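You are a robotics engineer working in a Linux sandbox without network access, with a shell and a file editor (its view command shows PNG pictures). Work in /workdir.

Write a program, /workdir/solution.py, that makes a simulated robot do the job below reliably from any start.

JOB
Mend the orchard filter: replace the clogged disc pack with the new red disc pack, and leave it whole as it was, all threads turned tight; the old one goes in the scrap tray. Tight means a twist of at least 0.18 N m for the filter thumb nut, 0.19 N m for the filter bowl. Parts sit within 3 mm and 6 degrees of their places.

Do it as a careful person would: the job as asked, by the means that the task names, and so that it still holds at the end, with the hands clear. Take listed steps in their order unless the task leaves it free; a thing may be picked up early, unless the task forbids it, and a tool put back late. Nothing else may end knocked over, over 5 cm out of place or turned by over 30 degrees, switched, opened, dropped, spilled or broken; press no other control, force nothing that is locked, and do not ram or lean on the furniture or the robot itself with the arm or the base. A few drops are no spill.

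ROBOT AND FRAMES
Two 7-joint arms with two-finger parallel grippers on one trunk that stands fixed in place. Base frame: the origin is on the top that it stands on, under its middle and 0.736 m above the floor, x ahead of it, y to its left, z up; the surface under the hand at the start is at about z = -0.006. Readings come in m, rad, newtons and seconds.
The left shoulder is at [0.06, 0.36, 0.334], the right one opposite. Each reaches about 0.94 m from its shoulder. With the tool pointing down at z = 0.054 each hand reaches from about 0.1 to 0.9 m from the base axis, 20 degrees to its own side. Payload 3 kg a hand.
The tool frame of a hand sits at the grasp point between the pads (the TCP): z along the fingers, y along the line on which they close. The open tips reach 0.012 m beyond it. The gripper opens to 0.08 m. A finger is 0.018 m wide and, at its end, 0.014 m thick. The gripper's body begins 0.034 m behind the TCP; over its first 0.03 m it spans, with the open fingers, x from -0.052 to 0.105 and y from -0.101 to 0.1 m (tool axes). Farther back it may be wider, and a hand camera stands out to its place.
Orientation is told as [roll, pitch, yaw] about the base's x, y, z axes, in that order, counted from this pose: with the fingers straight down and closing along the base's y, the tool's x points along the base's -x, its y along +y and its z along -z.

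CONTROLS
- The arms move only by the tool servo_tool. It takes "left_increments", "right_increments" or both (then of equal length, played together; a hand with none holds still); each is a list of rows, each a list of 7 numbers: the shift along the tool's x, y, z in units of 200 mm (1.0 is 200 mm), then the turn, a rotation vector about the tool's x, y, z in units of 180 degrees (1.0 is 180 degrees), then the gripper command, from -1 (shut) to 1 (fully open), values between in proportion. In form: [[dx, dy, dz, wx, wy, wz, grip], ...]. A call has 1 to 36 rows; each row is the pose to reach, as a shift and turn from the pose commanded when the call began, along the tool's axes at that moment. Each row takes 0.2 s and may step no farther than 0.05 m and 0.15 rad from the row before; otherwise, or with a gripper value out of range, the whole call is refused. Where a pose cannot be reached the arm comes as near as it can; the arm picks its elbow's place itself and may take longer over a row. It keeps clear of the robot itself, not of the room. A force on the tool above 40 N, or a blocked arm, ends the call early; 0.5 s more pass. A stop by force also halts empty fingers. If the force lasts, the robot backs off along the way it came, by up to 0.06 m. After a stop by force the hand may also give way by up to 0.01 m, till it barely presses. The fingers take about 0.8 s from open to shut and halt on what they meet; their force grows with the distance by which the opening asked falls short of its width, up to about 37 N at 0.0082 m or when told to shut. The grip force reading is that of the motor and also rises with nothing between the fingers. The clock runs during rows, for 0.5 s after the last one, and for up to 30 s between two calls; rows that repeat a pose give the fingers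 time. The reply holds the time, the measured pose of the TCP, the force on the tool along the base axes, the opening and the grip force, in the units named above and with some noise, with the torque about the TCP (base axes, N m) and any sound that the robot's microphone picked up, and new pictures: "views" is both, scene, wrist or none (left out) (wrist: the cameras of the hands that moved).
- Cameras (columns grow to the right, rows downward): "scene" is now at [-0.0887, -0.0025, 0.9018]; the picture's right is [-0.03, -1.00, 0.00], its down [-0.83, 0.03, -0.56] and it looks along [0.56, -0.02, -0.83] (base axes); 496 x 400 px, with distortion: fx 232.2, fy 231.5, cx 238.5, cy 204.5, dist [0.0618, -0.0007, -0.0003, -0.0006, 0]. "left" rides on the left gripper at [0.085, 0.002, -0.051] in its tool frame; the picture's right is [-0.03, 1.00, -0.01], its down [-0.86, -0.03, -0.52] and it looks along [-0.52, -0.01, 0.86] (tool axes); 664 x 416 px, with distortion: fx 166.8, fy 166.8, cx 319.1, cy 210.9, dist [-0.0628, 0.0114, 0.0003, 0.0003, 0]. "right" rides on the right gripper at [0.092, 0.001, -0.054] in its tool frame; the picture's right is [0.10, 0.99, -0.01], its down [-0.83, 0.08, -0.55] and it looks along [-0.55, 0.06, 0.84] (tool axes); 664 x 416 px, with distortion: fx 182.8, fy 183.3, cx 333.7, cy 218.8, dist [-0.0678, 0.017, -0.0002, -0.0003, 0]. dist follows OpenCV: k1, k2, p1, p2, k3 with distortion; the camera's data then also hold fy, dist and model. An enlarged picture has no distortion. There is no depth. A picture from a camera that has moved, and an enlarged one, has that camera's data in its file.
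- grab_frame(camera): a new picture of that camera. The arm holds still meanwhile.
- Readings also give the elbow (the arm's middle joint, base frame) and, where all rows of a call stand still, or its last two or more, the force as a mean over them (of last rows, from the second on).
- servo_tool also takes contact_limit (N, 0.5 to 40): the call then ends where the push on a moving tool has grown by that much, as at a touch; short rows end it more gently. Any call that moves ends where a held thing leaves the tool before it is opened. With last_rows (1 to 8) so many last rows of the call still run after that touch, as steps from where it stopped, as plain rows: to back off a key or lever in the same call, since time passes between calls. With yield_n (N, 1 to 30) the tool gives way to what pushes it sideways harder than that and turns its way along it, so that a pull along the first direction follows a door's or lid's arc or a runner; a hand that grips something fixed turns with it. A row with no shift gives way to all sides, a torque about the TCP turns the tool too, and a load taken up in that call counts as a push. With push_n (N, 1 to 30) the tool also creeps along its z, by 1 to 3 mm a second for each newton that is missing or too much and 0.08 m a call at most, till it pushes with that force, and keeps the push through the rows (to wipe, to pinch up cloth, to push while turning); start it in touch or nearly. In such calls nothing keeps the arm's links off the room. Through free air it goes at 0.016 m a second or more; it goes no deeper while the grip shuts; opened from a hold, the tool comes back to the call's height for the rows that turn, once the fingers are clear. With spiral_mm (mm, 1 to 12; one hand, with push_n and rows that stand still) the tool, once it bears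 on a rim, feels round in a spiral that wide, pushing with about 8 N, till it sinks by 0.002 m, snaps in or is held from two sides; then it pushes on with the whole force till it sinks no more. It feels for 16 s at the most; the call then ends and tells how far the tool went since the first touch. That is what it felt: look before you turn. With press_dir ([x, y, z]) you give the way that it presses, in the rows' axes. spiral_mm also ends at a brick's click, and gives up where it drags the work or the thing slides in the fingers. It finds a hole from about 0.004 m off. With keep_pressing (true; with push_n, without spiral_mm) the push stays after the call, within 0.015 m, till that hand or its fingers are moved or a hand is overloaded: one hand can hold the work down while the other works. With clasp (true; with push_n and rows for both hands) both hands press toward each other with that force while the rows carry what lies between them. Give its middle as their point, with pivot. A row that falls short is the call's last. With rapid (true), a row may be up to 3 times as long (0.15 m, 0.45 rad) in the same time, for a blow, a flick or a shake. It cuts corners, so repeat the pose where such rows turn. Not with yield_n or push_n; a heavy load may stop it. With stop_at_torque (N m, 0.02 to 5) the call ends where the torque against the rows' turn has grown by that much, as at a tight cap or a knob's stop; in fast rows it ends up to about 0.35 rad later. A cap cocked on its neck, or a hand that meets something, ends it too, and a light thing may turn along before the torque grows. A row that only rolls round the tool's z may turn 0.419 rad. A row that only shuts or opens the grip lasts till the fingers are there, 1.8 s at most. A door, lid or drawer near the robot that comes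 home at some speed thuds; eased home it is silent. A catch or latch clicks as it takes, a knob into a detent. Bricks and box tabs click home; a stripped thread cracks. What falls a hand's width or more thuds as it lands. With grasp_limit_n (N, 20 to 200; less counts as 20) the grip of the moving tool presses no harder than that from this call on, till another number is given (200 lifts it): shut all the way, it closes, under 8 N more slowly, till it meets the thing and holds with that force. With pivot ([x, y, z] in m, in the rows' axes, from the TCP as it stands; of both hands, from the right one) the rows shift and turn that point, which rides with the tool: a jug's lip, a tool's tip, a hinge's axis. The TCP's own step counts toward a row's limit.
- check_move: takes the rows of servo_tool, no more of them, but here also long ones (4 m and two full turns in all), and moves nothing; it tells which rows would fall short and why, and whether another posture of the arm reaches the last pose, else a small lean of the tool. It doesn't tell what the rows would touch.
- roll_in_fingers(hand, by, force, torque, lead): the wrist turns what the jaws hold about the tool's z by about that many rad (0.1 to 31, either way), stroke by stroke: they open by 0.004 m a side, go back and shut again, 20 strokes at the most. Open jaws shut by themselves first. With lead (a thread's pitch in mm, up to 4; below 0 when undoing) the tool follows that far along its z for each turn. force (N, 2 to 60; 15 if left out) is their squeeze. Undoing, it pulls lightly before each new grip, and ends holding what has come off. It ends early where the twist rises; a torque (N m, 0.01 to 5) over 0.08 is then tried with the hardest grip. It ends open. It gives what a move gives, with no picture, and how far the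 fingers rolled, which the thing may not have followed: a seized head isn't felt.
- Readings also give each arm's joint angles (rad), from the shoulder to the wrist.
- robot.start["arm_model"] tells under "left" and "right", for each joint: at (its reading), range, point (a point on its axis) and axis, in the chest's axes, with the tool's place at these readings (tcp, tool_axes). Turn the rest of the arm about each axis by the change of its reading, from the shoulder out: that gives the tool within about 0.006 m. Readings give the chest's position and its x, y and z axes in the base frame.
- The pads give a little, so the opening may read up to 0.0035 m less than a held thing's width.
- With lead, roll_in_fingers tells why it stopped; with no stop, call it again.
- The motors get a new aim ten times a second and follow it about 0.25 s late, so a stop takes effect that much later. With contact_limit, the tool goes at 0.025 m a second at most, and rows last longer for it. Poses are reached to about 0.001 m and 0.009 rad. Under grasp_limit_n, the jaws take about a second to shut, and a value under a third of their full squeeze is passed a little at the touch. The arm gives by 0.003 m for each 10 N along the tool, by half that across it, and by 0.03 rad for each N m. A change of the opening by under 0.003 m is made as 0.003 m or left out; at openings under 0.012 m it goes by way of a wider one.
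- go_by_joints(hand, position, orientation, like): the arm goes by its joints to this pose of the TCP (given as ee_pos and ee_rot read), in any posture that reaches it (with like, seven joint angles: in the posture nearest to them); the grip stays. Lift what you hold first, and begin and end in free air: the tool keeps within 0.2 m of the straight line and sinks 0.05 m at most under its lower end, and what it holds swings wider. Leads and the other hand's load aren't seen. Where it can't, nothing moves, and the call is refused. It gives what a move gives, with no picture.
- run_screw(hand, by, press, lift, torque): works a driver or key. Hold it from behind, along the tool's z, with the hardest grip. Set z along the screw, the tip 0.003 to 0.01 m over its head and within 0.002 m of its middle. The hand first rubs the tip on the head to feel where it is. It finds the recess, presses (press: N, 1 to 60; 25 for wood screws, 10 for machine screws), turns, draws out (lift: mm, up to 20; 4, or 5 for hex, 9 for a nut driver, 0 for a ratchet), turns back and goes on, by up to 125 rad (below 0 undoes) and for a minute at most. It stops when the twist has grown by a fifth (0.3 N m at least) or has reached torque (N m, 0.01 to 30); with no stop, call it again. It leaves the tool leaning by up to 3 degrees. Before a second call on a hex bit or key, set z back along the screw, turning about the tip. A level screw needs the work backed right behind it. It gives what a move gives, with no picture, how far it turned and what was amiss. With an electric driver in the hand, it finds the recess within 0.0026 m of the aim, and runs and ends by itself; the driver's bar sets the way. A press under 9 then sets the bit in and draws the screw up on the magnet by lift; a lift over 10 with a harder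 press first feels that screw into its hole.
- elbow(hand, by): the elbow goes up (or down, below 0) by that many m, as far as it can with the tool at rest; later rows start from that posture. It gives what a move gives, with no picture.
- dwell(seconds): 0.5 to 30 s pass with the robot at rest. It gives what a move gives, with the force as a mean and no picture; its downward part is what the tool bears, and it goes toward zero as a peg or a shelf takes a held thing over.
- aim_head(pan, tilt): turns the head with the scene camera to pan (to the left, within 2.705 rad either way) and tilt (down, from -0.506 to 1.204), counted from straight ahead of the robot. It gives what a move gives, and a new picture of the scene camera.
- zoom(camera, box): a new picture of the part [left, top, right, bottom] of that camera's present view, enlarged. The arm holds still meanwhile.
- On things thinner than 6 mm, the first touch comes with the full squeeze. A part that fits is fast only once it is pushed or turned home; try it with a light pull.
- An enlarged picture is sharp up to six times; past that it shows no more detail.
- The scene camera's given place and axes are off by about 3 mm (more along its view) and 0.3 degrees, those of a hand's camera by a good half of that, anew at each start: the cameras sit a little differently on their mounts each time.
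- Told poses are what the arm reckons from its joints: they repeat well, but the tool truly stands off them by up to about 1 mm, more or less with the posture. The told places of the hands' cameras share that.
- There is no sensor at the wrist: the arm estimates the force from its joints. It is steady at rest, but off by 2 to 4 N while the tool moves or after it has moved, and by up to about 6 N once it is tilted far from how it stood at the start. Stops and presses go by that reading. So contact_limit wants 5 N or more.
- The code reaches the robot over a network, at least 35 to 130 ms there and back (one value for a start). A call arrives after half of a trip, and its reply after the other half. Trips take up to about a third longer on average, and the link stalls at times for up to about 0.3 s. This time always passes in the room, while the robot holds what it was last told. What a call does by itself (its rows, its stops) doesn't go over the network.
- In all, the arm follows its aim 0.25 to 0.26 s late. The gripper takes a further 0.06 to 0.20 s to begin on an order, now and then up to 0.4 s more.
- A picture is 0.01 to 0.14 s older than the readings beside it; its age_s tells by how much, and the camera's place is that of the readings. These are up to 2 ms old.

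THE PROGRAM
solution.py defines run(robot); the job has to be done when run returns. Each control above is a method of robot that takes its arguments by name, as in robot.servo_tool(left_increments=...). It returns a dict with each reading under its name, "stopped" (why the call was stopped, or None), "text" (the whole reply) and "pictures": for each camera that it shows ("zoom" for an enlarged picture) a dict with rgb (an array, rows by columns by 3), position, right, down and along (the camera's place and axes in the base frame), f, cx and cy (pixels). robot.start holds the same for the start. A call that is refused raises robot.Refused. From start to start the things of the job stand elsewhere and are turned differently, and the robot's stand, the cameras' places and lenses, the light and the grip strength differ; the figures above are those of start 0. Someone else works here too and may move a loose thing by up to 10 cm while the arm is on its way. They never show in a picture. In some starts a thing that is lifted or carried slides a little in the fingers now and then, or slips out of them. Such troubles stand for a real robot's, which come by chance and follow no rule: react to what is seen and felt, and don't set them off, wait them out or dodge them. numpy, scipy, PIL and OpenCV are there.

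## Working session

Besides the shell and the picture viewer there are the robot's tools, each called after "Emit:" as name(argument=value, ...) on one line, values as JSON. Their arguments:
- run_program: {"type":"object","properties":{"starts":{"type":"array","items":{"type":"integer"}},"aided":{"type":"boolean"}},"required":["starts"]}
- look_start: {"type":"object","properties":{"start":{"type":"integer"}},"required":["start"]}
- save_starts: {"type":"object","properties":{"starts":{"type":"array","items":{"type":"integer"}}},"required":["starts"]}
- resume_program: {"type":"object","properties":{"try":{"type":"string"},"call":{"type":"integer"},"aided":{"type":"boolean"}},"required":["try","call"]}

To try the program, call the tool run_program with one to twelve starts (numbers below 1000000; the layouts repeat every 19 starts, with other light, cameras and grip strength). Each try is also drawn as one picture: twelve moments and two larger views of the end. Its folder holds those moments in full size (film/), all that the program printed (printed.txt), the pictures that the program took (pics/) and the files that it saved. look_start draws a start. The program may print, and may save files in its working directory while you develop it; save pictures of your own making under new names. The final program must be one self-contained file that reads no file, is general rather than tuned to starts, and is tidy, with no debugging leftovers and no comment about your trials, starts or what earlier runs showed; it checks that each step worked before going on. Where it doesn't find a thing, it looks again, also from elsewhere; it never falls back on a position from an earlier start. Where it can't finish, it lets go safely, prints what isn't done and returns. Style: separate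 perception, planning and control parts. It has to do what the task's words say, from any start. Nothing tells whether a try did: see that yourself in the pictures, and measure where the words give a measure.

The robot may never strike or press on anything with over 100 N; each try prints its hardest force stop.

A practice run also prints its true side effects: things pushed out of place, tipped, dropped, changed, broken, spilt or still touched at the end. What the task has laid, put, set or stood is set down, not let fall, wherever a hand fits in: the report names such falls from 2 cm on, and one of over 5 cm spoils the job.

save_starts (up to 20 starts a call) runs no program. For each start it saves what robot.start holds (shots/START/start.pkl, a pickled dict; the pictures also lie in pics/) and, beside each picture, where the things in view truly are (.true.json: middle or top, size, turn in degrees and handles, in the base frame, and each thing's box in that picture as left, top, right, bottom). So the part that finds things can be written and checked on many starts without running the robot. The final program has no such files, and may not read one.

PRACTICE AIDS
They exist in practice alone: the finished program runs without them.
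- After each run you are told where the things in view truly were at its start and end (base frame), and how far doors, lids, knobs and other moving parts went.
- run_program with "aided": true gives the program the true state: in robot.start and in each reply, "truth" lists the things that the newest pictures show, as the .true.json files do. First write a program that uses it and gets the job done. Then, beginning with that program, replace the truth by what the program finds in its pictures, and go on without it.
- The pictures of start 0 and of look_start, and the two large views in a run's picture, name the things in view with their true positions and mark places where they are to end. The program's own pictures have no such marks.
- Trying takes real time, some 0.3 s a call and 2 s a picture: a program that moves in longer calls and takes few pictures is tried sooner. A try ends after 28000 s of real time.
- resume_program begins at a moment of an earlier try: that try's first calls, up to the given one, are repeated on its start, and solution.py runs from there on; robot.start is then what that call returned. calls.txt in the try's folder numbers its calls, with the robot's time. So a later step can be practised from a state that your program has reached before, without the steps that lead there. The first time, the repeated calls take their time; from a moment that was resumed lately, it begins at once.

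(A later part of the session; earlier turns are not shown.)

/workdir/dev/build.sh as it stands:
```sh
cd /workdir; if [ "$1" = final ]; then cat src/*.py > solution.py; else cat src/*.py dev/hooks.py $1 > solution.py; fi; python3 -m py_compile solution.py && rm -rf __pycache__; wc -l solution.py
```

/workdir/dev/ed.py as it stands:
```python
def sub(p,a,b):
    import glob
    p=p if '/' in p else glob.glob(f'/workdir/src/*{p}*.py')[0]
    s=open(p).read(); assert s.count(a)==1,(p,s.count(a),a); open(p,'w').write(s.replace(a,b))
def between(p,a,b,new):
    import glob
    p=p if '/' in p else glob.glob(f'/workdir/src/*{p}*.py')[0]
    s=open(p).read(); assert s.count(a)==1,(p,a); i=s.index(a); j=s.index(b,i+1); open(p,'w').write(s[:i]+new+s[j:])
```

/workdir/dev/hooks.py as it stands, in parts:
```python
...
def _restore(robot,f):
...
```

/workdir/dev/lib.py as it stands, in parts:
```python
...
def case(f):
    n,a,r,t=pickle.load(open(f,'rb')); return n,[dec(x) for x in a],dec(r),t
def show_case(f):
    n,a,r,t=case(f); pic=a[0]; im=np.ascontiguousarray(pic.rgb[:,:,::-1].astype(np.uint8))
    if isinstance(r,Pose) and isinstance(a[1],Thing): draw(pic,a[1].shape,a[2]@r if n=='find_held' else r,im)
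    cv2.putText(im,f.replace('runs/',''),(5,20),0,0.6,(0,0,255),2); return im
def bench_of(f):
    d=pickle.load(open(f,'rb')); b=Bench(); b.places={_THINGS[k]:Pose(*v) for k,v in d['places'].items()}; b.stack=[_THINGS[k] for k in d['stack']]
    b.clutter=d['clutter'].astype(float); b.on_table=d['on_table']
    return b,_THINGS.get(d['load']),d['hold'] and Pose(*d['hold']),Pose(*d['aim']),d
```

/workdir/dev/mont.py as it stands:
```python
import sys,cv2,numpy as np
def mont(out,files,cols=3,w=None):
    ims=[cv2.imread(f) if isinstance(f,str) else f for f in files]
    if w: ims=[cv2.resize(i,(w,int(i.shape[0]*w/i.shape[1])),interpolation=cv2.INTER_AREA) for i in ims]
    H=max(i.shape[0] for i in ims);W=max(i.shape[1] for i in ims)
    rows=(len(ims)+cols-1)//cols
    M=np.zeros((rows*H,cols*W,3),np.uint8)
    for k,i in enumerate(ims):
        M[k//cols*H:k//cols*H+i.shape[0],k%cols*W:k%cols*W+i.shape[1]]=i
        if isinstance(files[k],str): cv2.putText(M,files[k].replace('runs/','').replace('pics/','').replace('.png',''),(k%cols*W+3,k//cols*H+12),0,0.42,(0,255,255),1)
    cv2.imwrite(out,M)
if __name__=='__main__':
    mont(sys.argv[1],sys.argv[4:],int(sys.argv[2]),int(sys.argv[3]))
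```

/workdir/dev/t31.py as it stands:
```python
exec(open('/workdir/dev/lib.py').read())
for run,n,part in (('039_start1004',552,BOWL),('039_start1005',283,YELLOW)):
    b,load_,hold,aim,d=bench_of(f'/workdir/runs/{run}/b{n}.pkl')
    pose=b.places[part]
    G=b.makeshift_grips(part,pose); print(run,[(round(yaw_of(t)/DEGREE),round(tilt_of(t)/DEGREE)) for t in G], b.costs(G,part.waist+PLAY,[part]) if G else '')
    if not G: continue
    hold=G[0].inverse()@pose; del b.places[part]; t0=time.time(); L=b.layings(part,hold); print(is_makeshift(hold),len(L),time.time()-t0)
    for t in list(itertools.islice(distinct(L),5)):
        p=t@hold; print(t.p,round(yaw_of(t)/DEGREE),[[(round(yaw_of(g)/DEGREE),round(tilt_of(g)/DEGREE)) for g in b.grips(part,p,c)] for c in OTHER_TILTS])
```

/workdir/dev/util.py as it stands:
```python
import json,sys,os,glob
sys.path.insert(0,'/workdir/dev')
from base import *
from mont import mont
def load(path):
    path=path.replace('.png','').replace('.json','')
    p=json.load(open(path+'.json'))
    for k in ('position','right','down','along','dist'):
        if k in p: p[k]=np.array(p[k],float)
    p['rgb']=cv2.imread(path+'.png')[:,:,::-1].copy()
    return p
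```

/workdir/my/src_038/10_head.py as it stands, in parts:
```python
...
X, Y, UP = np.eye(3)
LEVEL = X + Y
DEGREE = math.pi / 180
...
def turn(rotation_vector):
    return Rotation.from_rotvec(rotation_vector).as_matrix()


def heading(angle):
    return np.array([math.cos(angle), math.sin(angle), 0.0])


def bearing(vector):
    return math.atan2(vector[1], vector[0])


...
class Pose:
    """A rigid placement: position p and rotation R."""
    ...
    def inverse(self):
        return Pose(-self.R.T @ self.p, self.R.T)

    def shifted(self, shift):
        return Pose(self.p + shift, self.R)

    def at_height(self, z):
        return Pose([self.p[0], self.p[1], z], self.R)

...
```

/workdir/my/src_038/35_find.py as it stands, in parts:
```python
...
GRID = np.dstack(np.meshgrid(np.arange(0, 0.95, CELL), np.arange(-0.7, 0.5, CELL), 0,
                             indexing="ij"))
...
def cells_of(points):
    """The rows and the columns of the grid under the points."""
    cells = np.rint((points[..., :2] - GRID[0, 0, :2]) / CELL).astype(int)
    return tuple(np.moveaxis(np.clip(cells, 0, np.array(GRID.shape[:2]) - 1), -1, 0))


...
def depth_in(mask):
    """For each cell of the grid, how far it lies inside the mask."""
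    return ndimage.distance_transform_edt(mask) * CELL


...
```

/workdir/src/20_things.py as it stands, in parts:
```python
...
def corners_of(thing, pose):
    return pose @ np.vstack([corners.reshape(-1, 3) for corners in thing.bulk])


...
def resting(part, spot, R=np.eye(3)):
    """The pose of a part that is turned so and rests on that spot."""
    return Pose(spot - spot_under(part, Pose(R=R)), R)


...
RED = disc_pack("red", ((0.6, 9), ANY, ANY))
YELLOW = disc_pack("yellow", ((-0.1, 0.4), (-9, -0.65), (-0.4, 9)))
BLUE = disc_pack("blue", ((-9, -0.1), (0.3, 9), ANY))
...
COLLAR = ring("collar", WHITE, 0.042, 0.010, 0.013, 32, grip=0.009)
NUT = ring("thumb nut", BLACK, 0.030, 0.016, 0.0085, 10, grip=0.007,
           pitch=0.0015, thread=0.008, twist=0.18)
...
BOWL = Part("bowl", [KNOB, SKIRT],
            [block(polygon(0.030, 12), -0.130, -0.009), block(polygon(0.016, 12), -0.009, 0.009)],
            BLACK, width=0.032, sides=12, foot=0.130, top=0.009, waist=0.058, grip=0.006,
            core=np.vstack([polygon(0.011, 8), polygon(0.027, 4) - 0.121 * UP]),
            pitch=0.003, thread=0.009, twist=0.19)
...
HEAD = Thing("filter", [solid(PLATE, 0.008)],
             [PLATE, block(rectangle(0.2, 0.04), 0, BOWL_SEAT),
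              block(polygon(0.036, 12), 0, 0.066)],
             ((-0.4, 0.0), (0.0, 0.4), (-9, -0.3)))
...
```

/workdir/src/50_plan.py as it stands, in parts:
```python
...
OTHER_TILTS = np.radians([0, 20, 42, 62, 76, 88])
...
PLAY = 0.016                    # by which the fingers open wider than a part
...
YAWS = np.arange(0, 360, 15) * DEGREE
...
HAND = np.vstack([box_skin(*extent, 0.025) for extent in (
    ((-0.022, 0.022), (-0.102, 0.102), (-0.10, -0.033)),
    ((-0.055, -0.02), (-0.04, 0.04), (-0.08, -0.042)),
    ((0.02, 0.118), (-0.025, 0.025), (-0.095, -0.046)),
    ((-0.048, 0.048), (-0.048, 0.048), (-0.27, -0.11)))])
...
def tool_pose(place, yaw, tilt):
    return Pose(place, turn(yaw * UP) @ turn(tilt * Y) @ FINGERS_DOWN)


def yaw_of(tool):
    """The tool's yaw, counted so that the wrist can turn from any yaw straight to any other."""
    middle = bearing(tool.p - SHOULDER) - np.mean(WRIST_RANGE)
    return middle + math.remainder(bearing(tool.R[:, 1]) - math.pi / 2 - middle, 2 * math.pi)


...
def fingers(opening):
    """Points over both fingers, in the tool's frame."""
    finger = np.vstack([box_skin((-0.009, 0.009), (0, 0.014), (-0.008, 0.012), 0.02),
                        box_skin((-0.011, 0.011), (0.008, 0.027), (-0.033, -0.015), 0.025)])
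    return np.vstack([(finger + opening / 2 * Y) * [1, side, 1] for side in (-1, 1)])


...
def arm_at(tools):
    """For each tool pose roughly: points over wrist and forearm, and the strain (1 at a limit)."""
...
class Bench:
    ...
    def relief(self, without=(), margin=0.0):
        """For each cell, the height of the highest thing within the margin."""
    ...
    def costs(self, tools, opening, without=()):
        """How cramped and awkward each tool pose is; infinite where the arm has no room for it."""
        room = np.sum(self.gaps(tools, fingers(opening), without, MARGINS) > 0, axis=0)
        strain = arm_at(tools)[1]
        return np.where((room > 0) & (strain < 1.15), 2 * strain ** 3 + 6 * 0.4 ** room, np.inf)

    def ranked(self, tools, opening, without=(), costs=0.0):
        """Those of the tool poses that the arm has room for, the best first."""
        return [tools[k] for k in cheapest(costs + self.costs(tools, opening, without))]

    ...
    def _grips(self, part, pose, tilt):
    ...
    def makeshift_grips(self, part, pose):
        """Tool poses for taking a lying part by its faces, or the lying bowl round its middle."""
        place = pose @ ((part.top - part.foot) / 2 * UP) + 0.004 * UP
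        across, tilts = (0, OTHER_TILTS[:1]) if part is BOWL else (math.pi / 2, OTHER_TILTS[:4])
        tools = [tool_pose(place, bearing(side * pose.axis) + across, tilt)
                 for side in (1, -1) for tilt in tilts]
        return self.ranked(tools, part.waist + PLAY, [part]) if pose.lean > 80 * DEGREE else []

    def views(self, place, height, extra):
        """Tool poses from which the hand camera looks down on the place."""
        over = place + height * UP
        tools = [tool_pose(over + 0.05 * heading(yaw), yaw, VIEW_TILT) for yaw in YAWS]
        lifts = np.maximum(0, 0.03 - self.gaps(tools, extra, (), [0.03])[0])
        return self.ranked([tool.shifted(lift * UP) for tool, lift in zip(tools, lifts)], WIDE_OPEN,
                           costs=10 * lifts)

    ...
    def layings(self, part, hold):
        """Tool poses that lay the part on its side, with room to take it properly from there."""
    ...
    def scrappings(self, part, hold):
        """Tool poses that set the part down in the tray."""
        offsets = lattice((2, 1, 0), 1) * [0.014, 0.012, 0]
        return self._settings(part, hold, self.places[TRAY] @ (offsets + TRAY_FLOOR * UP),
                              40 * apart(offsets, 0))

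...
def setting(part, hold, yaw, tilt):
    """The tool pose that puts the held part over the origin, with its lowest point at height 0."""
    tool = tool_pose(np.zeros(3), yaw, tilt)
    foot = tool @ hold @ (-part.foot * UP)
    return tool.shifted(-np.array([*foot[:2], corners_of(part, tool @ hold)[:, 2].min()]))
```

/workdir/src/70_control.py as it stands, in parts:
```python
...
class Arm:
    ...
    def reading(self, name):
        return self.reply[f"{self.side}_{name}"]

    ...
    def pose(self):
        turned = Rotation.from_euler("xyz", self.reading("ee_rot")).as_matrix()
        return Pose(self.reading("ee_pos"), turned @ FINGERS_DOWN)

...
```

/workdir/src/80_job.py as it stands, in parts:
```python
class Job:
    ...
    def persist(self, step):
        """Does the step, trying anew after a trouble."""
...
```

```bash
cd /workdir && cat > dev/t32.py <<'E'
exec(open('/workdir/dev/lib.py').read())
b,load_,hold,aim,d=bench_of(f'/workdir/runs/039_start1005/b283.pkl'); part=YELLOW; pose=b.places[part]
place=pose.p+0.004*UP
for side in (1,-1):
  for tilt in (-30,-15,0,10,20,30,42,50,62):
    t=tool_pose(place,bearing(side*pose.axis)+math.pi/2,tilt*DEGREE)
    R=b.relief([part],0.005)
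    out=[]
    for P in (t@HAND,t@fingers(part.waist+PLAY),arm_at([t])[0][0]):
        g=P[:,2]-R[cells_of(P)]; out.append((round(1000*g.min()),np.round(1000*(t.inverse()@P[g.argmin()]))))
    print(round(yaw_of(t)/DEGREE),tilt,out,arm_at([t])[1])
R=b.relief([part],0.0)-b.table
i,j=cells_of(pose.p); print(np.round(1000*R[i-24:i+3:2,j-20:j+21:4][::-1,::-1]))
E
python3 dev/t32.py; python3 - <<'E'
exec(open('/workdir/dev/lib.py').read())
import glob
ims=[show_case(f) for f in ['/workdir/runs/039_start1005/f283_find_loose.pkl']]
for f in sorted(glob.glob('/workdir/runs/039_start1005/f27*_overview.pkl')): ims.append(np.ascontiguousarray(case(f)[1][0].rgb[:,:,::-1].astype(np.uint8)))
ims=[cv2.resize(i,(int(i.shape[1]*500/i.shape[0]),500)) for i in ims]
cv2.imwrite('/workdir/my/t32.png',np.hstack(ims))
E
```

```text
197 -30 [(-55, array([118., -25., -46.])), (-20, array([ -9., -33.,  12.])), (132, array([-111.,  -61., -145.]))] [0.8908]
197 -15 [(-22, array([118., -25., -46.])), (-14, array([ -9., -33.,  12.])), (5, array([-189.,  -35., -228.]))] [0.8736]
197 0 [(-42, array([-55.,  -0., -42.])), (-16, array([ -9., -33.,  12.])), (-103, array([-145.,  -46., -161.]))] [0.9808]
197 10 [(-83, array([-55.,   0., -42.])), (-8, array([ -9., -33.,  12.])), (-139, array([-117.,  -13., -143.]))] [1.0766]
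197 20 [(-104, array([-55.,   0., -42.])), (-14, array([-11., -46., -15.])), (-137, array([-124.,   13., -180.]))] [1.2303]
197 30 [(-153, array([ -48.,  -48., -156.])), (-21, array([-11., -46., -33.])), (-116, array([  -5.,  146., -174.]))] [1.164]
197 42 [(-198, array([ -48.,  -48., -133.])), (-27, array([-11., -46., -33.])), (-67, array([  51.,  146., -220.]))] [0.9548]
197 50 [(-220, array([ -48.,  -48., -110.])), (-42, array([-11., -46., -33.])), (-101, array([  36.,  -52., -211.]))] [1.0335]
197 62 [(-255, array([ -48.,  -48., -110.])), (-49, array([-11., -46., -33.])), (-147, array([  39.,  -45., -176.]))] [1.1055]
17 -30 [(-269, array([118.,  25., -46.])), (-21, array([ 11.,  46., -33.])), (-116, array([   5., -146., -174.]))] [1.2241]
17 -15 [(-236, array([118.,  25., -46.])), (-8, array([ 9., 33., 12.])), (-157, array([ 123.,  -11., -144.]))] [1.1667]
17 0 [(-198, array([118.,  25., -46.])), (-16, array([ 9., 33., 12.])), (-103, array([ 145.,   46., -161.]))] [0.9808]
17 10 [(-159, array([118.,  25., -46.])), (-15, array([ 9., 33., 12.])), (-44, array([ 134.,   54., -154.]))] [0.8441]
17 20 [(-116, array([118.,  25., -46.])), (-13, array([ 9., 33., 12.])), (51, array([ 193.,   36., -217.]))] [0.682]
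17 30 [(-66, array([118.,  25., -46.])), (-20, array([ 9., 33., 12.])), (132, array([ 111.,   61., -145.]))] [0.5056]
17 42 [(3, array([-55.,  20., -42.])), (-17, array([ 9., 33., 12.])), (134, array([  35.,   74., -211.]))] [0.3586]
17 50 [(-7, array([-55.,  20., -42.])), (-9, array([-9., 33., 12.])), (90, array([  50.,   94., -188.]))] [0.3554]
17 62 [(-26, array([ -48.,   24., -110.])), (-8, array([-9., 33., 12.])), (65, array([  47.,   94., -197.]))] [0.3685]
[[  0.   0.   0.   0.   0.   0.   0.   0.   0.   0.   0.]
 [  0.   0.   0.   0.   0.   0.   0.   0.   0.   0.   0.]
 [  0.   0.   0.   0.   0.   0.   0.  10.  15.  15.   5.]
 [  0.   0.   5.  15.   0.   0.   0.  40.  40.  35.  20.]
 [ 15.  20.  30.  35.  15.   0.  20.  60.  65.  55.  45.]
 [ 40.  45.  50.  55.  35.  30.  60.  80.  80.  70.  60.]
 [ 60.  65.  75.  80.  50.  50.  95. 105. 100.  85.  75.]
 [ 85.  90.  95. 100.  70.  80. 125. 130. 120. 110.  95.]
 [110. 115. 125. 115.  90. 110. 145. 145. 135. 125.   0.]
 [135. 140. 145. 130. 120. 150. 165. 165. 155. 145.   0.]
 [155. 160. 170. 145. 145. 185. 195. 185. 170. 160.   0.]
 [180. 185. 190. 165. 170. 210. 215. 200. 190. 180.   0.]
 [200. 205. 210. 185. 200. 230. 230. 220. 210. 195.   0.]
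 [225. 230. 225. 205. 240. 255. 250. 235. 225. 215.   0.]]
```

View /workdir/my/t32.png

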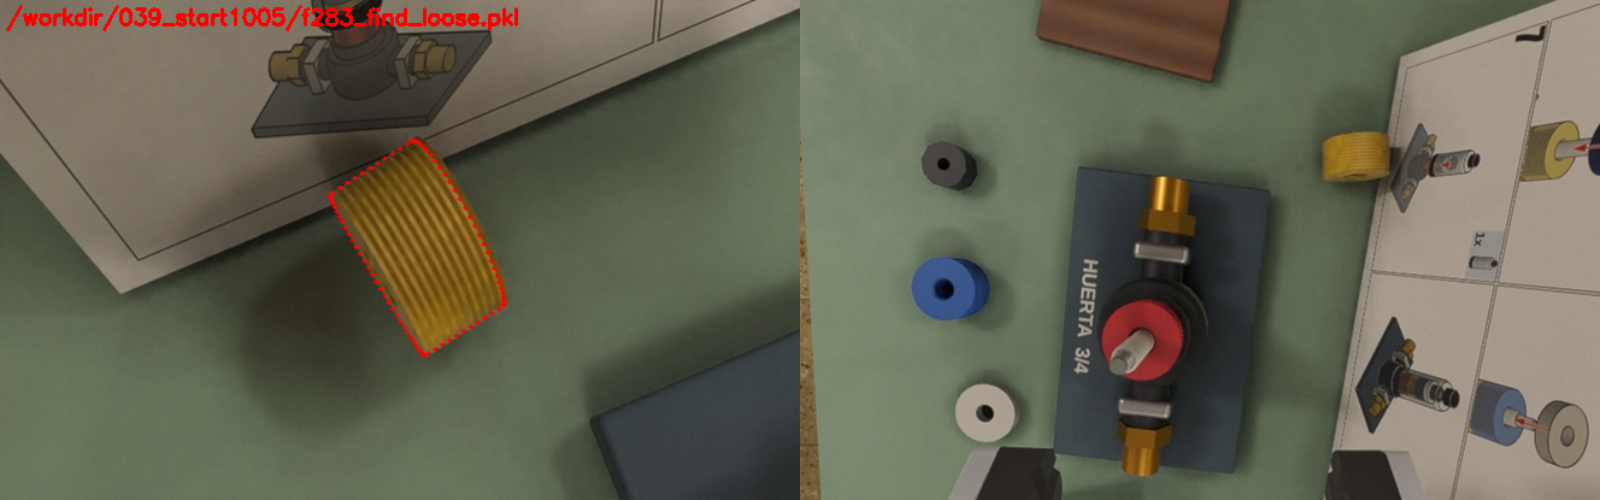

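```bash
cd /workdir && cat > dev/t32.py <<'E'
exec(open('/workdir/dev/lib.py').read())
for n in (283,292):
  b,load_,hold,aim,d=bench_of(f'/workdir/runs/039_start1005/b{n}.pkl'); part=YELLOW; pose=b.places[part]
  for back in (0.008,0.012,0.015):
    for tilt in (36,42,48):
      t=tool_pose(pose.p,bearing(-pose.axis)+math.pi/2,tilt*DEGREE)@Pose(-back*UP)
      R=b.relief([part],0.005)
      out=[]
      for P in (t@HAND,t@fingers(part.waist+PLAY),arm_at([t])[0][0]):
        g=P[:,2]-R[cells_of(P)]; out.append((round(1000*g.min()),np.round(1000*(t.inverse()@P[g.argmin()]))))
      print(back,round(yaw_of(t)/DEGREE),tilt,out,arm_at([t])[1])
E
python3 dev/t32.py
```

```text
0.008 17 36 [(-5, array([118.,   0., -46.])), (-6, array([ 9., 33., 12.])), (172, array([  41.,  -71., -154.]))] [0.3784]
0.008 17 42 [(-11, array([-55.,  20., -80.])), (-5, array([ 9., 33., 12.])), (136, array([  35.,   74., -211.]))] [0.3584]
0.008 17 48 [(-21, array([-55.,  20., -80.])), (-4, array([ 9., 33., 12.])), (119, array([  51.,   93., -186.]))] [0.356]
0.012 17 36 [(-2, array([118.,  -0., -46.])), (7, array([ 9., 33., 12.])), (176, array([  41.,  -71., -154.]))] [0.3717]
0.012 17 42 [(-8, array([-55.,  20., -80.])), (8, array([ 9., 33., 12.])), (139, array([  35.,   74., -211.]))] [0.3585]
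0.012 17 48 [(-19, array([-55.,  20., -80.])), (8, array([ 9., 33., 12.])), (97, array([  51.,   93., -186.]))] [0.356]
0.015 17 36 [(5, array([-55.,  20., -80.])), (9, array([ 9., 33., 12.])), (150, array([  32.,   35., -196.]))] [0.3665]
0.015 17 42 [(-6, array([-55.,  20., -80.])), (10, array([ 9., 33., 12.])), (141, array([  35.,   74., -211.]))] [0.3586]
0.015 17 48 [(-17, array([-55.,  20., -80.])), (10, array([ 9., 33., 12.])), (79, array([  82.,  112., -221.]))] [0.3561]
0.008 17 36 [(-3, array([118.,  -0., -46.])), (-4, array([ 9., 33., 12.])), (175, array([  41.,  -71., -154.]))] [0.3779]
0.008 17 42 [(-8, array([-55.,  20., -80.])), (-3, array([ 9., 33., 12.])), (139, array([  34.,   74., -211.]))] [0.358]
0.008 17 48 [(-19, array([-55.,  20., -80.])), (-2, array([ 9., 33., 12.])), (97, array([  51.,   93., -186.]))] [0.3556]
0.012 17 36 [(1, array([118.,   0., -46.])), (10, array([ 9., 33., 12.])), (178, array([  41.,  -71., -154.]))] [0.371]
0.012 17 42 [(-5, array([-55.,  20., -80.])), (10, array([ 9., 33., 12.])), (142, array([  34.,   74., -211.]))] [0.358]
0.012 17 48 [(-16, array([-55.,  20., -80.])), (11, array([ 9., 33., 12.])), (100, array([  51.,   93., -186.]))] [0.3556]
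0.015 17 36 [(8, array([-55.,  20., -80.])), (12, array([ 9., 33., 12.])), (153, array([  32.,   35., -196.]))] [0.3658]
0.015 17 42 [(-3, array([-55.,  20., -80.])), (13, array([ 9., 33., 12.])), (144, array([  35.,   74., -211.]))] [0.3581]
0.015 17 48 [(-14, array([-55.,   0., -80.])), (13, array([ 9., 33., 12.])), (81, array([  81.,  112., -221.]))] [0.3557]
```

```bash
cd /workdir && cat > /tmp/e2.py <<'E'
exec(open('/workdir/dev/ed.py').read())
between('plan','    def makeshift_grips(self','    def views(self','''    def makeshift_grips(self, part, pose):
        """Tool poses for taking a lying part by its faces, or the lying bowl round its middle."""
        middle = pose @ ((part.top - part.foot) / 2 * UP)
        across, tilts, short = ((0, [0], 0.004) if part is BOWL else
                                (math.pi / 2, np.arange(0, 61, 4) * DEGREE, part.width / 3))
        tools = [tool_pose(middle, bearing(side * pose.axis) + across, tilt) @ Pose(-short * UP)
                 for side in (1, -1) for tilt in tilts]
        return self.ranked(tools, part.waist + PLAY, [part]) if pose.lean > 80 * DEGREE else []

''')
between('plan','    def layings(self','    def scrappings(self','''    def layings(self, part, hold):
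        """Tool poses that lay the part on its side, with room to take it properly from there."""
        free = depth_in(self.on_table & (self.relief() < self.table + 0.001))
        spots = GRID[::6, ::6][free[::6, ::6] > 0.04] + self.table * UP
        ways, corners = [setting(part, hold, yaw, 0) for yaw in YAWS[::2]], corners_of(part, hold)
        tools = [way.shifted(spot) for way in ways for spot in spots
                 if free[cells_of(way @ corners + spot)].min() > 0.025]
        if not tools:
            return []
        grips = [grip for tool in tools for grip in self._grips(part, tool @ hold, 62 * DEGREE)]
        taking = self.costs(grips, part.width + PLAY).reshape(len(tools), -1).min(axis=1)
        return self.ranked(tools, part.waist + PLAY, costs=2 * taking)

''')
E
python3 /tmp/e2.py; awk 'length>100{print FILENAME": "FNR}' src/*.py; python3 dev/t31.py
cat > dev/x_lie.py <<'E'

def run(robot):
    f=open('/workdir/dev/resume.txt').read().split()
    j=_restore(robot,f[0])
    if len(f)>1: j.load=None; j.arm.aim=j.arm.pose; j.arm.opening=j.arm.reading('grip_width')
    try:
        for part in (RED,YELLOW,BLUE,COLLAR,NUT,BOWL):
            if part not in j.bench.stack:
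                j.persist(partial(j.install,part)); print('done',part.name); break
    except Exception: print(traceback.format_exc()[-400:])
    j.persist(j.finish)
E
sh dev/build.sh dev/x_lie.py; echo /workdir/runs/039_start1004/b539.pkl > dev/resume.txt; ls runs/039_start1005/b26*; sed -n 535,542p runs/039_start1004/calls.txt | cut -c1-120
```

```text
039_start1004 [(46, 0)] [2.1353]
True 27 0.0807805061340332
[0.3695 0.17   0.0332] 0 [[], [], [], [(180, -29)], [(180, -15)], [(180, -3)]]
[0.5702 0.0153 0.0332] -30 [[], [], [], [(150, -29)], [(150, -15)], [(150, -3)]]
[ 0.5747 -0.0102  0.0332] -60 [[], [], [], [(120, -29)], [(120, -15)], [(120, -3)]]
[ 0.6002 -0.0147  0.0332] -30 [[], [], [], [(150, -29)], [(150, -15)], [(150, -3)]]
[0.3602 0.1447 0.0332] 30 [[], [], [], [(210, -29)], [(210, -15)], [(210, -3)]]
039_start1005 [(17, 36)] [2.4999]
True 166 0.591282844543457
[ 0.6599 -0.179   0.025 ] 0 [[], [], [], [(91, -29)], [(91, -15)], [(91, -3), (-89, -1)]]
[ 0.6544 -0.1505  0.025 ] 30 [[], [], [], [(121, -29)], [(121, -15), (-59, -13)], [(121, -3), (-59, -1)]]
[ 0.6544 -0.1805  0.025 ] 30 [[], [], [], [(121, -29), (-59, -27)], [(121, -15), (-59, -13)], [(121, -3), (-59, -1)]]
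[ 0.6544 -0.2105  0.025 ] 30 [[], [], [], [(121, -29)], [(121, -15), (-59, -13)], [(121, -3), (-59, -1)]]
[ 0.6601 -0.171   0.025 ] 180 [[], [], [], [(91, -27)], [(91, -13)], [(91, -1), (-89, -3)]]
1824 solution.py
runs/039_start1005/b261.pkl
runs/039_start1005/b268.pkl
535 759.4 s servo_tool
536 761.0 s servo_tool
537 762.3 s servo_tool
538 763.3 s servo_tool
539 764.5 s servo_tool
540 765.6 s servo_tool
541 765.7 s check_move
542 770.2 s servo_tool
```

Emit:
resume_program(try="039_start1004", call=539, aided=true)

```text
start 1004: the program ran to its end; ended at 1053 s after 210 calls; force stops 0; side effects: none; picture: runs/040_start1004/film.png
truly, at the start (base frame, m): filter head middle [0.415, -0.022, 0.077], turned 124.0 degrees; red disc pack middle [0.614, -0.109, 0.016], turned 155.0 degrees; yellow disc pack middle [0.415, -0.022, 0.099], turned 124.0 degrees; blue disc pack middle [0.415, -0.022, 0.121], turned 124.0 degrees; filter collar middle [0.415, -0.022, 0.137], turned 124.0 degrees; filter thumb nut middle [0.415, -0.022, 0.151], turned -138.0 degrees; filter bowl middle [0.415, -0.022, 0.124], turned 124.0 degrees; clogged disc pack middle [0.415, -0.022, 0.077], turned 124.0 degrees; filter scrap top [0.195, 0.214, 0.002], turned 160.0 degrees; filter spares board middle [0.603, -0.187, 0.007], turned 92.0 degrees; orchard filter leaflet middle [0.238, -0.211, 0.131], turned 139.0 degrees; orange t-shirt middle [0.555, -0.533, 0.036], its own corners (two of the hem, then the upper outer ends) [[0.599, -0.482, 0.006], [0.564, -0.526, 0.006], [0.462, -0.493, 0.005], [0.649, -0.543, 0.005]], the middle of its top edge [0.478, -0.602, 0.006], 21% lying open
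truly, at the end (base frame, m): filter head middle [0.415, -0.022, 0.077], turned 124.0 degrees; red disc pack middle [0.415, -0.022, 0.077], turned 102.0 degrees; yellow disc pack middle [0.415, -0.022, 0.099], turned 151.0 degrees; blue disc pack middle [0.415, -0.022, 0.121], turned 131.0 degrees; filter collar middle [0.415, -0.022, 0.137], turned -132.0 degrees; filter thumb nut middle [0.415, -0.022, 0.15], turned -165.0 degrees; filter bowl middle [0.415, -0.022, 0.124], turned 62.0 degrees; clogged disc pack middle [0.195, 0.213, 0.013], turned 3.0 degrees; filter scrap top [0.195, 0.214, 0.002], turned 160.0 degrees; orange t-shirt middle [0.555, -0.533, 0.036], its own corners (two of the hem, then the upper outer ends) [[0.599, -0.482, 0.006], [0.564, -0.526, 0.006], [0.462, -0.493, 0.005], [0.649, -0.543, 0.005]], the middle of its top edge [0.478, -0.602, 0.006], 21% lying open; small wash basket middle [0.545, -0.529, 0.031], turned 138.0 degrees
Trying again, since the bowl did not sit well in the fingers.
done bowl
```

```bash
cd /workdir && grep -v PRED runs/040_start1004/dev.log | head -60 | cut -c1-200; echo "/workdir/runs/039_start1005/b268.pkl" > dev/resume.txt
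```

```text
[3 766] install bowl
[3 766] pick_up bowl
[6 772]    at [ 715. -237.  228.] yaw 120 tilt 30 gaps [165. 165. 131. 131.] q [ 0.2  0.4  0.2  1.9 -0.7  1.  -1.2]
[8 772]    find_loose bowl [0.19, 0.38] NONE 5.7s
[10 780]    at [ 715. -237.  258.] yaw 120 tilt 30 gaps [190. 190. 171. 171.] q [ 0.1  0.4  0.2  1.8 -0.7  1.  -1.4]
[14 785]    at [ 801. -155.  228.] yaw 165 tilt 30 gaps [177. 171. 156. 147.] q [ 0.1  0.4  0.3  1.9 -0.8  0.5 -1.9]
[16 785]    find_loose bowl [0.4, 0.82] off [-0.3  0.9 27.9] lean 88.9 ERR [0.4 0.1 0.5] lean 88.9/91 5.5s
[19 797]    at [ 807. -211.   31.] yaw 46 tilt 0 gaps [  6.   6.   6. -18.] q [ 0.1  1.   0.1  1.2 -0.1  1.  -0.6]
[21 798]    find_loose bowl [0.3, 0.92] off [-0.7 -0.4 29.6] lean 88.8 ERR [-0.3 -0.3  0.6] lean 88.8/91 6.2s
[30 815] park bowl
[33 821]    at [370. 170.  33.] yaw 0 tilt 0 gaps [12. 12. 12. 12.] q [ 0.9  0.6  0.1  2.  -0.1  0.6  1.1]
[34 824]     servo_tool stopped in row 12 (right hand): TOUCH z 31.5 F [-0.8  0.8  0.8] Tz 0.02 w 0.0554
[36 826] TROUBLE the bowl did not sit well in the fingers
[37 827] install bowl
[37 827] pick_up bowl
[41 835]    at [381. 184. 227.] yaw 165 tilt 30 gaps [177. 177. 177. 177.] q [ 0.8  0.4  0.5  1.9 -0.8  1.1 -1.1]
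[43 836]    find_loose bowl [0.3, 0.81] off [ 0.5  4.2 29.7] lean 89.2 ERR [0.7 0.  0.4] lean 89.2/91 5.7s
[45 845]    at [436. 175.  26.] yaw 180 tilt -29 gaps [12.  8. -2. -2.] q [ 0.4  1.   0.6  1.4 -0.1  1.2 -2.2]
[47 846]    find_loose bowl [0.13, 0.68] off [-0.8  0.1 29.3] lean 88.7 ERR [-0.   1.5 -1.7] lean 88.7/91 6.5s
[57 862]    find_held bowl [0.95] hold [-5.1 -0.2  3.5] tilt 60.3 (was [-5.3  0.4  3.4] 59.9) ERR [-0.8  1.9 -0.8] lean 89.1/90 0.1s
[57 862] park bowl
[60 869]    at [ 717. -261.  135.] yaw 120 tilt 60 gaps [102.  94.  86.  29.] q [ 0.4  0.6 -0.   1.8 -1.3  1.1 -0.9]
[61 872]     servo_tool stopped in row 13 (right hand): TOUCH z 135.7 F [-1.8 -0.7 -0.9] Tz 0.08 w 0.031
[63 874] pick_up bowl
[66 877]    at [ 693. -219.  229.] yaw 120 tilt 30 gaps [165. 148. 130. 130.] q [ 0.3  0.4  0.2  1.9 -0.7  1.  -1.2]
[68 878]    find_loose bowl [0.83, 0.68] off [  1.6  -3.2 128.6] lean 0.0 ERR [ 0.4 -0.2 -0.9] lean 0.0/0 5.2s
[70 888]    at [ 719. -265.  134.] yaw 0 tilt 0 gaps [20. 11. 11. 11.] q [ 0.2  0.5 -0.   1.7  0.   0.9  0.1]
[72 889]    find_loose bowl [0.86, 0.61] off [ -1.1   0.4 130.9] lean 0.0 ERR [-0.6  0.3 -0. ] lean 0.0/0 5.5s
[82 905]    find_held bowl [0.86] hold [ 0.1 -0.   5.8] tilt -0.1 (was [0.3 0.1 5.7] -0.0) ERR [-0.5  0.3  0.5] lean 0.1/0 0.1s
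[82 905] put_on bowl
[85 911]    at [415. -22. 190.] yaw 135 tilt -0 gaps [139. 131. 131. 112.] q [ 0.5 -0.2  0.4  2.3  0.1  1.  -1.5]
[87 912]    find_upright thumb nut [0.98] off [ 0.1 -0.4  0.4] lean 0.0 ERR [-0.2 -0.4  0.7] lean 0.0/0 0.1s
[90 914]    find_held bowl [0.81] hold [0.1 0.  5.8] tilt -0.0 (was [ 0.1 -0.   5.8] -0.1) ERR [-0.   0.1 -0.3] lean 0.2/0 0.1s
[94 922]     servo_tool stopped in row 22 (right hand): TOUCH z 199.3 F [-1.2 -2.4 -0.9] Tz 0.1 w 0.031
[96 926]     servo_tool stopped in row 2 (right hand): TOUCH z 198.5 F [-1.6 -1.5  0.9] Tz 0.1 w 0.031
[99 929] screw_on bowl
[102 931]    at [415. -22. 190.] yaw 45 tilt 0 gaps [136. 131. 131. 112.] q [ 0.4 -0.1  0.3  2.3  0.1  1.  -0.1]
[104 932]    find_upright bowl [0.99] off [-0.2 -0.5  3.7] lean 0.0 ERR [-0.5 -0.5  0. ] lean 0.0/0 0.1s
[119 962]     servo_tool stopped in row 6 (right hand): the torque grew by the amount asked; the commanded pose is now the measured one z 193.9 F [-1.1 -1.2  1.3] Tz -0.08 w 0.031
[123 967]     servo_tool stopped in row 3 (right hand): the torque grew by the amount asked; the commanded pose is now the measured one z 193.3 F [-0.8 -0.8 -0.2] Tz -0.06 w 0.031
[135 976]     mean twist -0.053 gf 0
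[146 986]     mean twist -0.007 gf 38
[150 996]     servo_tool stopped in row 12 (right hand): the torque grew by the amount asked; the commanded pose is now the measured one z 191.2 F [-1.8 -1.   1.6] Tz -0.04 w 0.031
[162 1006]     mean twist 0.021 gf 0
[173 1015]     mean twist -0.036 gf 38
[177 1022]     servo_tool stopped in row 6 (right hand): the torque grew by the amount asked; the commanded pose is now the measured one z 190.2 F [-2.2  0.5  0.3] Tz -0.02 w 0.031
[189 1032]     mean twist -0.019 gf 0
[200 1041]     mean twist 0.460 gf 38
[205 1046]    at [414. -22. 190.] yaw 45 tilt 0 gaps [136. 131. 131. 112.] q [ 0.3 -0.2  0.4  2.3  0.1  1.  -0.1]
[207 1047]    find_upright bowl [0.99] off [ 0.   0.2 -4.7] lean 0.0 ERR [-0.5 -0.3 -0.3] lean 0.0/0 0.1s
[207 1047] finish
[210 1053]    at [ 400. -600.  420.] yaw 0 tilt 0 gaps [170. 170. 170. 170.] q [-0.2 -0.5 -0.4  2.3 -0.2  1.3 -0.5]
```

View /workdir/runs/040_start1004/film.png

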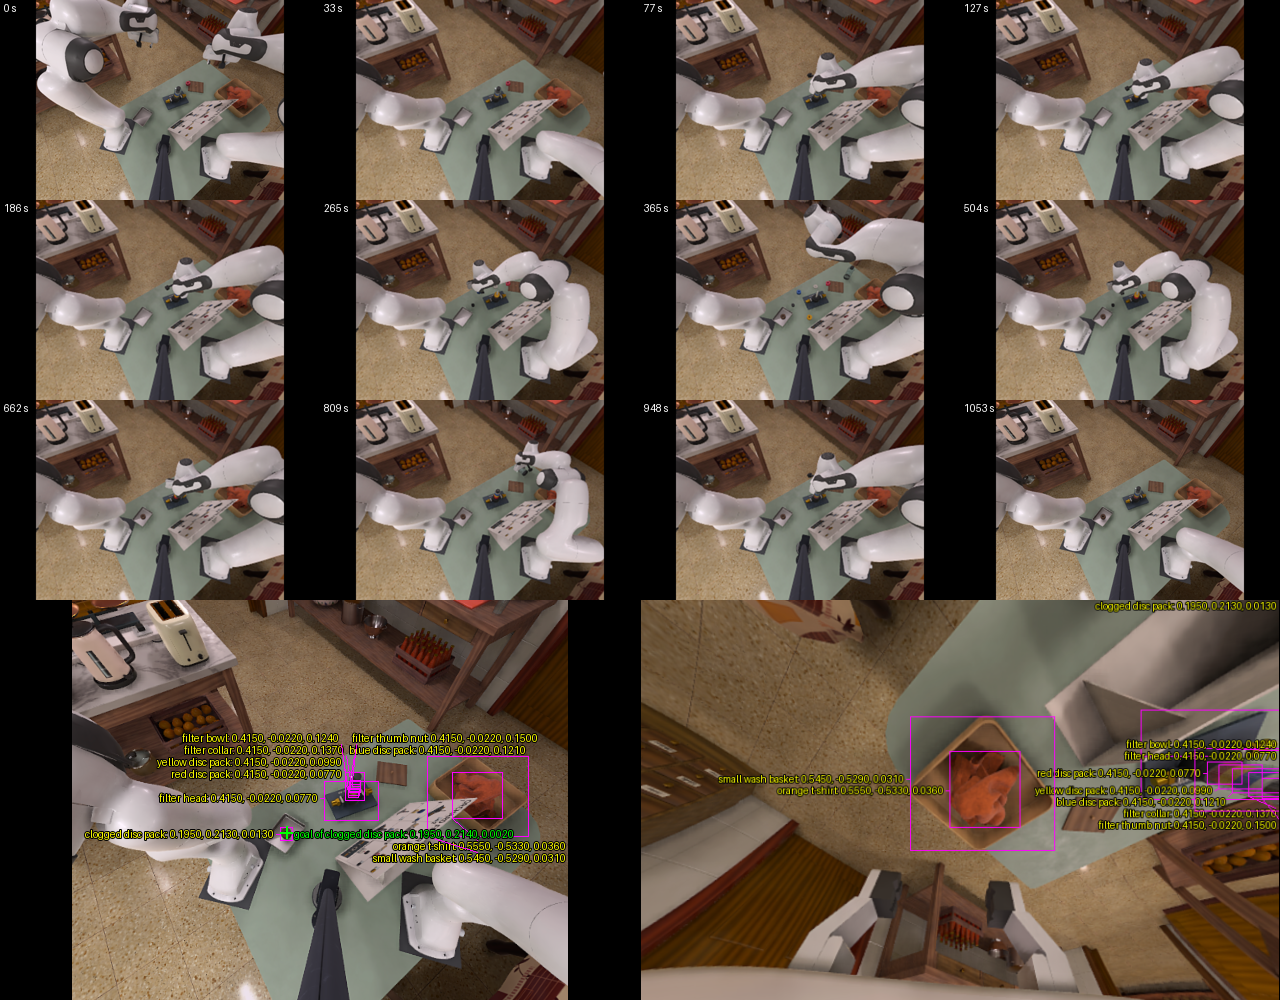

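```bash
cd /workdir && sed -i 's/waist=0.058/waist=0.0565/' src/20_things.py && sh dev/build.sh dev/x_lie.py && cat dev/resume.txt
```

```text
1824 solution.py
/workdir/runs/039_start1005/b268.pkl
```

Emit:
resume_program(try="039_start1005", call=268, aided=true)

```text
start 1005: the program ran to its end; ended at 576 s after 104 calls; force stops 0; side effects: none; picture: runs/041_start1005/film.png
truly, at the start (base frame, m): filter head middle [0.437, -0.033, 0.068], turned 99.0 degrees; red disc pack middle [0.582, -0.209, 0.006], turned 114.0 degrees; yellow disc pack middle [0.437, -0.033, 0.091], turned 99.0 degrees; blue disc pack middle [0.437, -0.033, 0.113], turned 99.0 degrees; filter collar middle [0.437, -0.033, 0.129], turned 99.0 degrees; filter thumb nut middle [0.437, -0.033, 0.142], turned 99.0 degrees; filter bowl middle [0.437, -0.033, 0.116], turned 99.0 degrees; clogged disc pack middle [0.437, -0.033, 0.069], turned 99.0 degrees; filter scrap top [0.427, 0.191, -0.006], turned 117.0 degrees; filter spares board middle [0.507, -0.268, -0.001], turned 92.0 degrees; scrap tray middle [0.427, 0.191, 0.005], turned 117.0 degrees
truly, at the end (base frame, m): filter head middle [0.437, -0.033, 0.068], turned 99.0 degrees; red disc pack middle [0.438, -0.033, 0.069], turned -149.0 degrees; yellow disc pack middle [0.438, -0.033, 0.091], turned -156.0 degrees; blue disc pack middle [0.581, -0.02, 0.001], turned -126.0 degrees; filter collar middle [0.54, 0.06, -0.005], turned 54.0 degrees; filter thumb nut middle [0.601, -0.1, -0.002], turned 19.0 degrees; filter bowl middle [0.66, -0.42, 0.06], turned -141.0 degrees; clogged disc pack middle [0.441, 0.178, 0.005], turned 113.0 degrees; filter scrap top [0.427, 0.191, -0.006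], turned 117.0 degrees; orange t-shirt middle [0.308, -0.6, 0.028], its own corners (two of the hem, then the upper outer ends) [[0.374, -0.583, -0.002], [0.32, -0.599, -0.002], [0.254, -0.515, -0.003], [0.38, -0.662, -0.003]], the middle of its top edge [0.206, -0.613, -0.002], 21% lying open; small wash basket middle [0.303, -0.591, 0.023], turned 103.0 degrees
Trying again, since the yellow disc pack did not sit well in the fingers.
done yellow disc pack
```

```bash
cd /workdir && grep -v PRED runs/041_start1005/dev.log | head -60 | cut -c1-200
```

```text
[3 437] install yellow disc pack
[6 440]    at [438. -33.  99.] yaw 105 tilt 42 gaps [47. 47. 47. 28.] q [ 0.7  0.3  0.2  2.1 -0.6  1.3 -0.6]
[8 441]    find_upright yellow disc pack [0.98] NONE 0.1s
[8 441] pick_up yellow disc pack
[12 449]    at [ 440. -125.  101.] yaw -60 tilt 30 gaps [84. 84. 51. 51.] q [ 0.4  0.2 -0.   2.4  0.8  0.8  0.7]
[14 450]    find_loose yellow disc pack [0.15, 0.36] NONE 1.3s
[17 458]    at [402. -34. 250.] yaw 105 tilt 30 gaps [164. 164. 163. 128.] q [ 0.6  0.1  0.3  2.2 -0.4  1.3 -0.7]
[21 465]    at [ 389. -189.  101.] yaw -15 tilt 30 gaps [73. 73. 63. 45.] q [ 0.4  0.3 -0.1  2.4  0.4  1.   0.3]
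[23 466]    find_loose yellow disc pack [0.28, 0.82] off [-0.9  1.2 15.9] lean 89.2 ERR [-0.8 -0.5 -5.3] lean 89.2/90 1.3s
[25 470]    at [ 348. -172.   17.] yaw 17 tilt 36 gaps [  4. -16. -61. -96.] q [0.5 0.3 0.  2.5 0.1 1.  0.1]
[27 471]    find_loose yellow disc pack [0.28, 0.79] off [ 1.   0.2 25.6] lean 89.9 ERR [ 0.3 -0.3 -0.8] lean 89.9/90 1.3s
[36 483] park yellow disc pack
[38 488]    at [ 659. -171.   25.] yaw 0 tilt 0 gaps [68. 68. 52. 52.] q [ 0.4  0.6 -0.1  1.9  0.1  0.6  0.2]
[39 491]     servo_tool stopped in row 12 (right hand): TOUCH z 24.4 F [-1.9  0.1  1.6] Tz 0.19 w 0.022
[41 493] TROUBLE the yellow disc pack did not sit well in the fingers
[42 494] install yellow disc pack
[42 494] pick_up yellow disc pack
[45 500]    at [ 635. -127.  101.] yaw 120 tilt 30 gaps [112. 103.  97.  97.] q [ 0.5  0.6  0.   1.9 -0.8  0.9 -1. ]
[47 501]    find_loose yellow disc pack [0.21, 0.98] off [27.1  0.1 21. ] lean 89.8 ERR [ 0.4  0.5 -0.5] lean 89.8/90 1.2s
[49 506]    at [ 687. -178.   10.] yaw 90 tilt -28 gaps [ 5.  5.  5. -2.] q [-0.3  0.8  0.5  1.9  0.3  0.5 -1.7]
[51 507]    find_loose yellow disc pack [0.32, 0.97] off [-0.3 -0.  21.1] lean 90.0 ERR [ 0.   0.5 -0.3] lean 90.0/90 1.2s
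[57 516]    find_held yellow disc pack [0.87] hold [-6.6 -0.1  3.4] tilt 61.6 (was [-6.7 -0.2  3.8] 61.8) ERR [ 0.2  0.5 -0.3] lean 89.8/90 0.1s
[57 516] park yellow disc pack
[59 520]    at [ 661. -203.   11.] yaw 120 tilt 54 gaps [  2.   2.  -3. -14.] q [ 0.8  0.8 -0.4  1.9 -1.   0.8 -0.8]
[60 523]     servo_tool stopped in row 11 (right hand): TOUCH z 11.3 F [ 0.  -1.1  1.8] Tz 0.17 w 0.0407
[62 526] pick_up yellow disc pack
[65 528]    at [ 648. -153.  101.] yaw 105 tilt 30 gaps [104. 104. 104. 104.] q [ 0.7  0.6 -0.2  1.8 -0.5  0.9 -1. ]
[67 529]    find_loose yellow disc pack [0.86, 0.93] off [-0.7 -2.1 12. ] lean 1.2 ERR [0.1 0.  1.1] lean 1.2/0 1.3s
[69 533]    at [ 660. -203.   10.] yaw 120 tilt 42 gaps [15.  6.  6. -9.] q [ 0.7  0.7 -0.3  1.9 -0.9  0.7 -0.9]
[71 534]    find_loose yellow disc pack [0.91, 0.96] off [-0.2  0.2 10.6] lean 0.9 ERR [-0.2  0.2  0.3] lean 0.9/0 1.3s
[81 546]    find_held yellow disc pack [0.84] hold [-5.6  0.   5.5] tilt 43.0 (was [-5.   0.2  6.1] 42.8) ERR [ 0.6  0.6 -0.1] lean 1.0/0 0.1s
[81 546] put_on yellow disc pack
[83 550]    at [438. -33.  99.] yaw 105 tilt 43 gaps [46. 46. 46. 26.] q [ 1.1  0.4 -0.1  1.9 -0.5  1.4 -0.6]
[85 551]    find_upright red disc pack [0.96] off [ 0.4 -0.1  1.3] lean 0.0 ERR [ 0.1 -0.3  1.2] lean 0.0/0 0.1s
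[88 554]    find_held yellow disc pack [0.85] hold [-5.4  0.   5.5] tilt 42.8 (was [-5.6  0.   5.5] 43.0) ERR [0.8 0.2 0.5] lean 0.3/1 0.1s
[94 563]     servo_tool stopped in row 19 (right hand): TOUCH z 99.3 F [-0.2 -0.7  2.5] Tz 0.4 w 0.0408
[99 568]    at [438. -33.  99.] yaw 105 tilt 42 gaps [47. 47. 47. 28.] q [ 1.   0.3 -0.1  2.1 -0.6  1.3 -0.6]
[101 569]    find_upright yellow disc pack [0.98] off [-0.2  0.4  0.7] lean 0.0 ERR [-0.5  0.2  0.6] lean 0.0/0 0.1s
[101 569] finish
[104 576]    at [ 400. -600.  420.] yaw 0 tilt 0 gaps [178. 178. 178. 178.] q [ 0.3 -0.7 -0.7  2.3 -0.4  1.4 -0.2]
```

```bash
cd /workdir && cat > dev/t33.py <<'E'
exec(open('/workdir/dev/lib.py').read())
import collections, multiprocessing as mp
files=sorted(glob.glob('/workdir/runs/036_start*/b*.pkl')+glob.glob('/workdir/runs/035_start*/b*.pkl'))
def one(k):
    rng=np.random.default_rng(k); f=files[rng.integers(len(files))]
    b,part,hold,aim,d=bench_of(f)
    if not part or HEAD not in b.places: return
    free=depth_in(b.on_table&(b.relief()<b.table+0.001))
    lying=rng.random()<0.5
    for _ in range(200):
        s=rng.random(); spot=(s*aim.p+(1-s)*b.places[HEAD].p+rng.normal(0,0.08,3))*LEVEL+b.table*UP
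        pose=resting(part,spot,turn(math.pi/2*heading(rng.uniform(0,7))) if lying else np.eye(3))
        if free[cells_of(corners_of(part,pose))].min()>0: break
    else: return
    b.places[part]=pose
    r='regular' if any(b.grips(part,pose,c) for c in OTHER_TILTS) else 'makeshift' if b.makeshift_grips(part,pose) else 'none'
    return ('pack' if 'pack' in part.name else part.name,'lying' if lying else 'upright'),r,f,pose.p,pose.axis
with mp.Pool() as p: R=[r for r in p.map(one,range(3000)) if r]
C=collections.defaultdict(collections.Counter)
for r in R: C[r[0]][r[1]]+=1
for k in sorted(C): print(k,dict(C[k]))
pickle.dump(R,open('/tmp/mc.pkl','wb'))
E
nproc; time OMP_NUM_THREADS=1 python3 dev/t33.py
```

```text
2
('bowl', 'lying') {'regular': 65, 'makeshift': 43, 'none': 35}
('bowl', 'upright') {'regular': 138}
('collar', 'lying') {'makeshift': 49, 'regular': 79, 'none': 33}
('collar', 'upright') {'regular': 109, 'none': 28}
('pack', 'lying') {'none': 112, 'makeshift': 164, 'regular': 161}
('pack', 'upright') {'regular': 335, 'none': 99}
('thumb nut', 'lying') {'regular': 85, 'makeshift': 50, 'none': 39}
('thumb nut', 'upright') {'regular': 161, 'none': 39}
real	0m28.205s
user	0m52.877s
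sys	0m1.548s
```

```bash
cd /workdir && cat > dev/t34.py <<'E'
exec(open('/workdir/dev/lib.py').read())
import collections
R=pickle.load(open('/tmp/mc.pkl','rb'))
ims=[]; C=collections.Counter()
for (name,st),r,f,p,ax in R:
    if r!='none' or st!='upright': continue
    b,part,hold,aim,d=bench_of(f); pose=Pose(p); b.places[part]=pose
    C['n']+=1
    fine=any(b.grips(part,pose,c*DEGREE) for c in (-20,-10,10,30,36,52)); C['finer tilts']+=fine
    tools=[tool_pose(pose.p+part.grip*UP,y*DEGREE,t*DEGREE) for y in range(0,360,5) for t in range(-20,60,6)]
    tools=[t.at_height(max(t.p[2],b.table+0.014+0.006*math.sin(t.lean))) for t in tools]
    ok=bool(b.ranked(tools,part.width+PLAY,[part])); C['finer both']+=ok
    C['narrow']+=bool(b.ranked(tools,part.width+0.006,[part]))
    cl=b.clutter; b.clutter=0*cl; C['no clutter']+=any(b.grips(part,pose,c) for c in OTHER_TILTS); b.clutter=cl
    if not ok and len(ims)<40:
        rr=b.relief()-b.table; i,j=cells_of(p); rr=np.pad(rr,30)[i:i+60,j:j+60]
        ims.append(cv2.resize(cv2.applyColorMap(np.clip(np.sqrt(np.maximum(rr,0)/0.28)*255,0,255).astype(np.uint8),cv2.COLORMAP_JET)[::-1,::-1],None,fx=3,fy=3,interpolation=0)); ims[-1][0]=255; ims[-1][:,0]=255
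print(C)
cv2.imwrite('/workdir/my/t34.png',np.vstack([np.hstack(ims[k:k+8]) for k in range(0,len(ims)-7,8)]))
E
python3 dev/t34.py
```

```text
Counter({'n': 166, 'no clutter': 112, 'narrow': 66, 'finer both': 65, 'finer tilts': 38})
```

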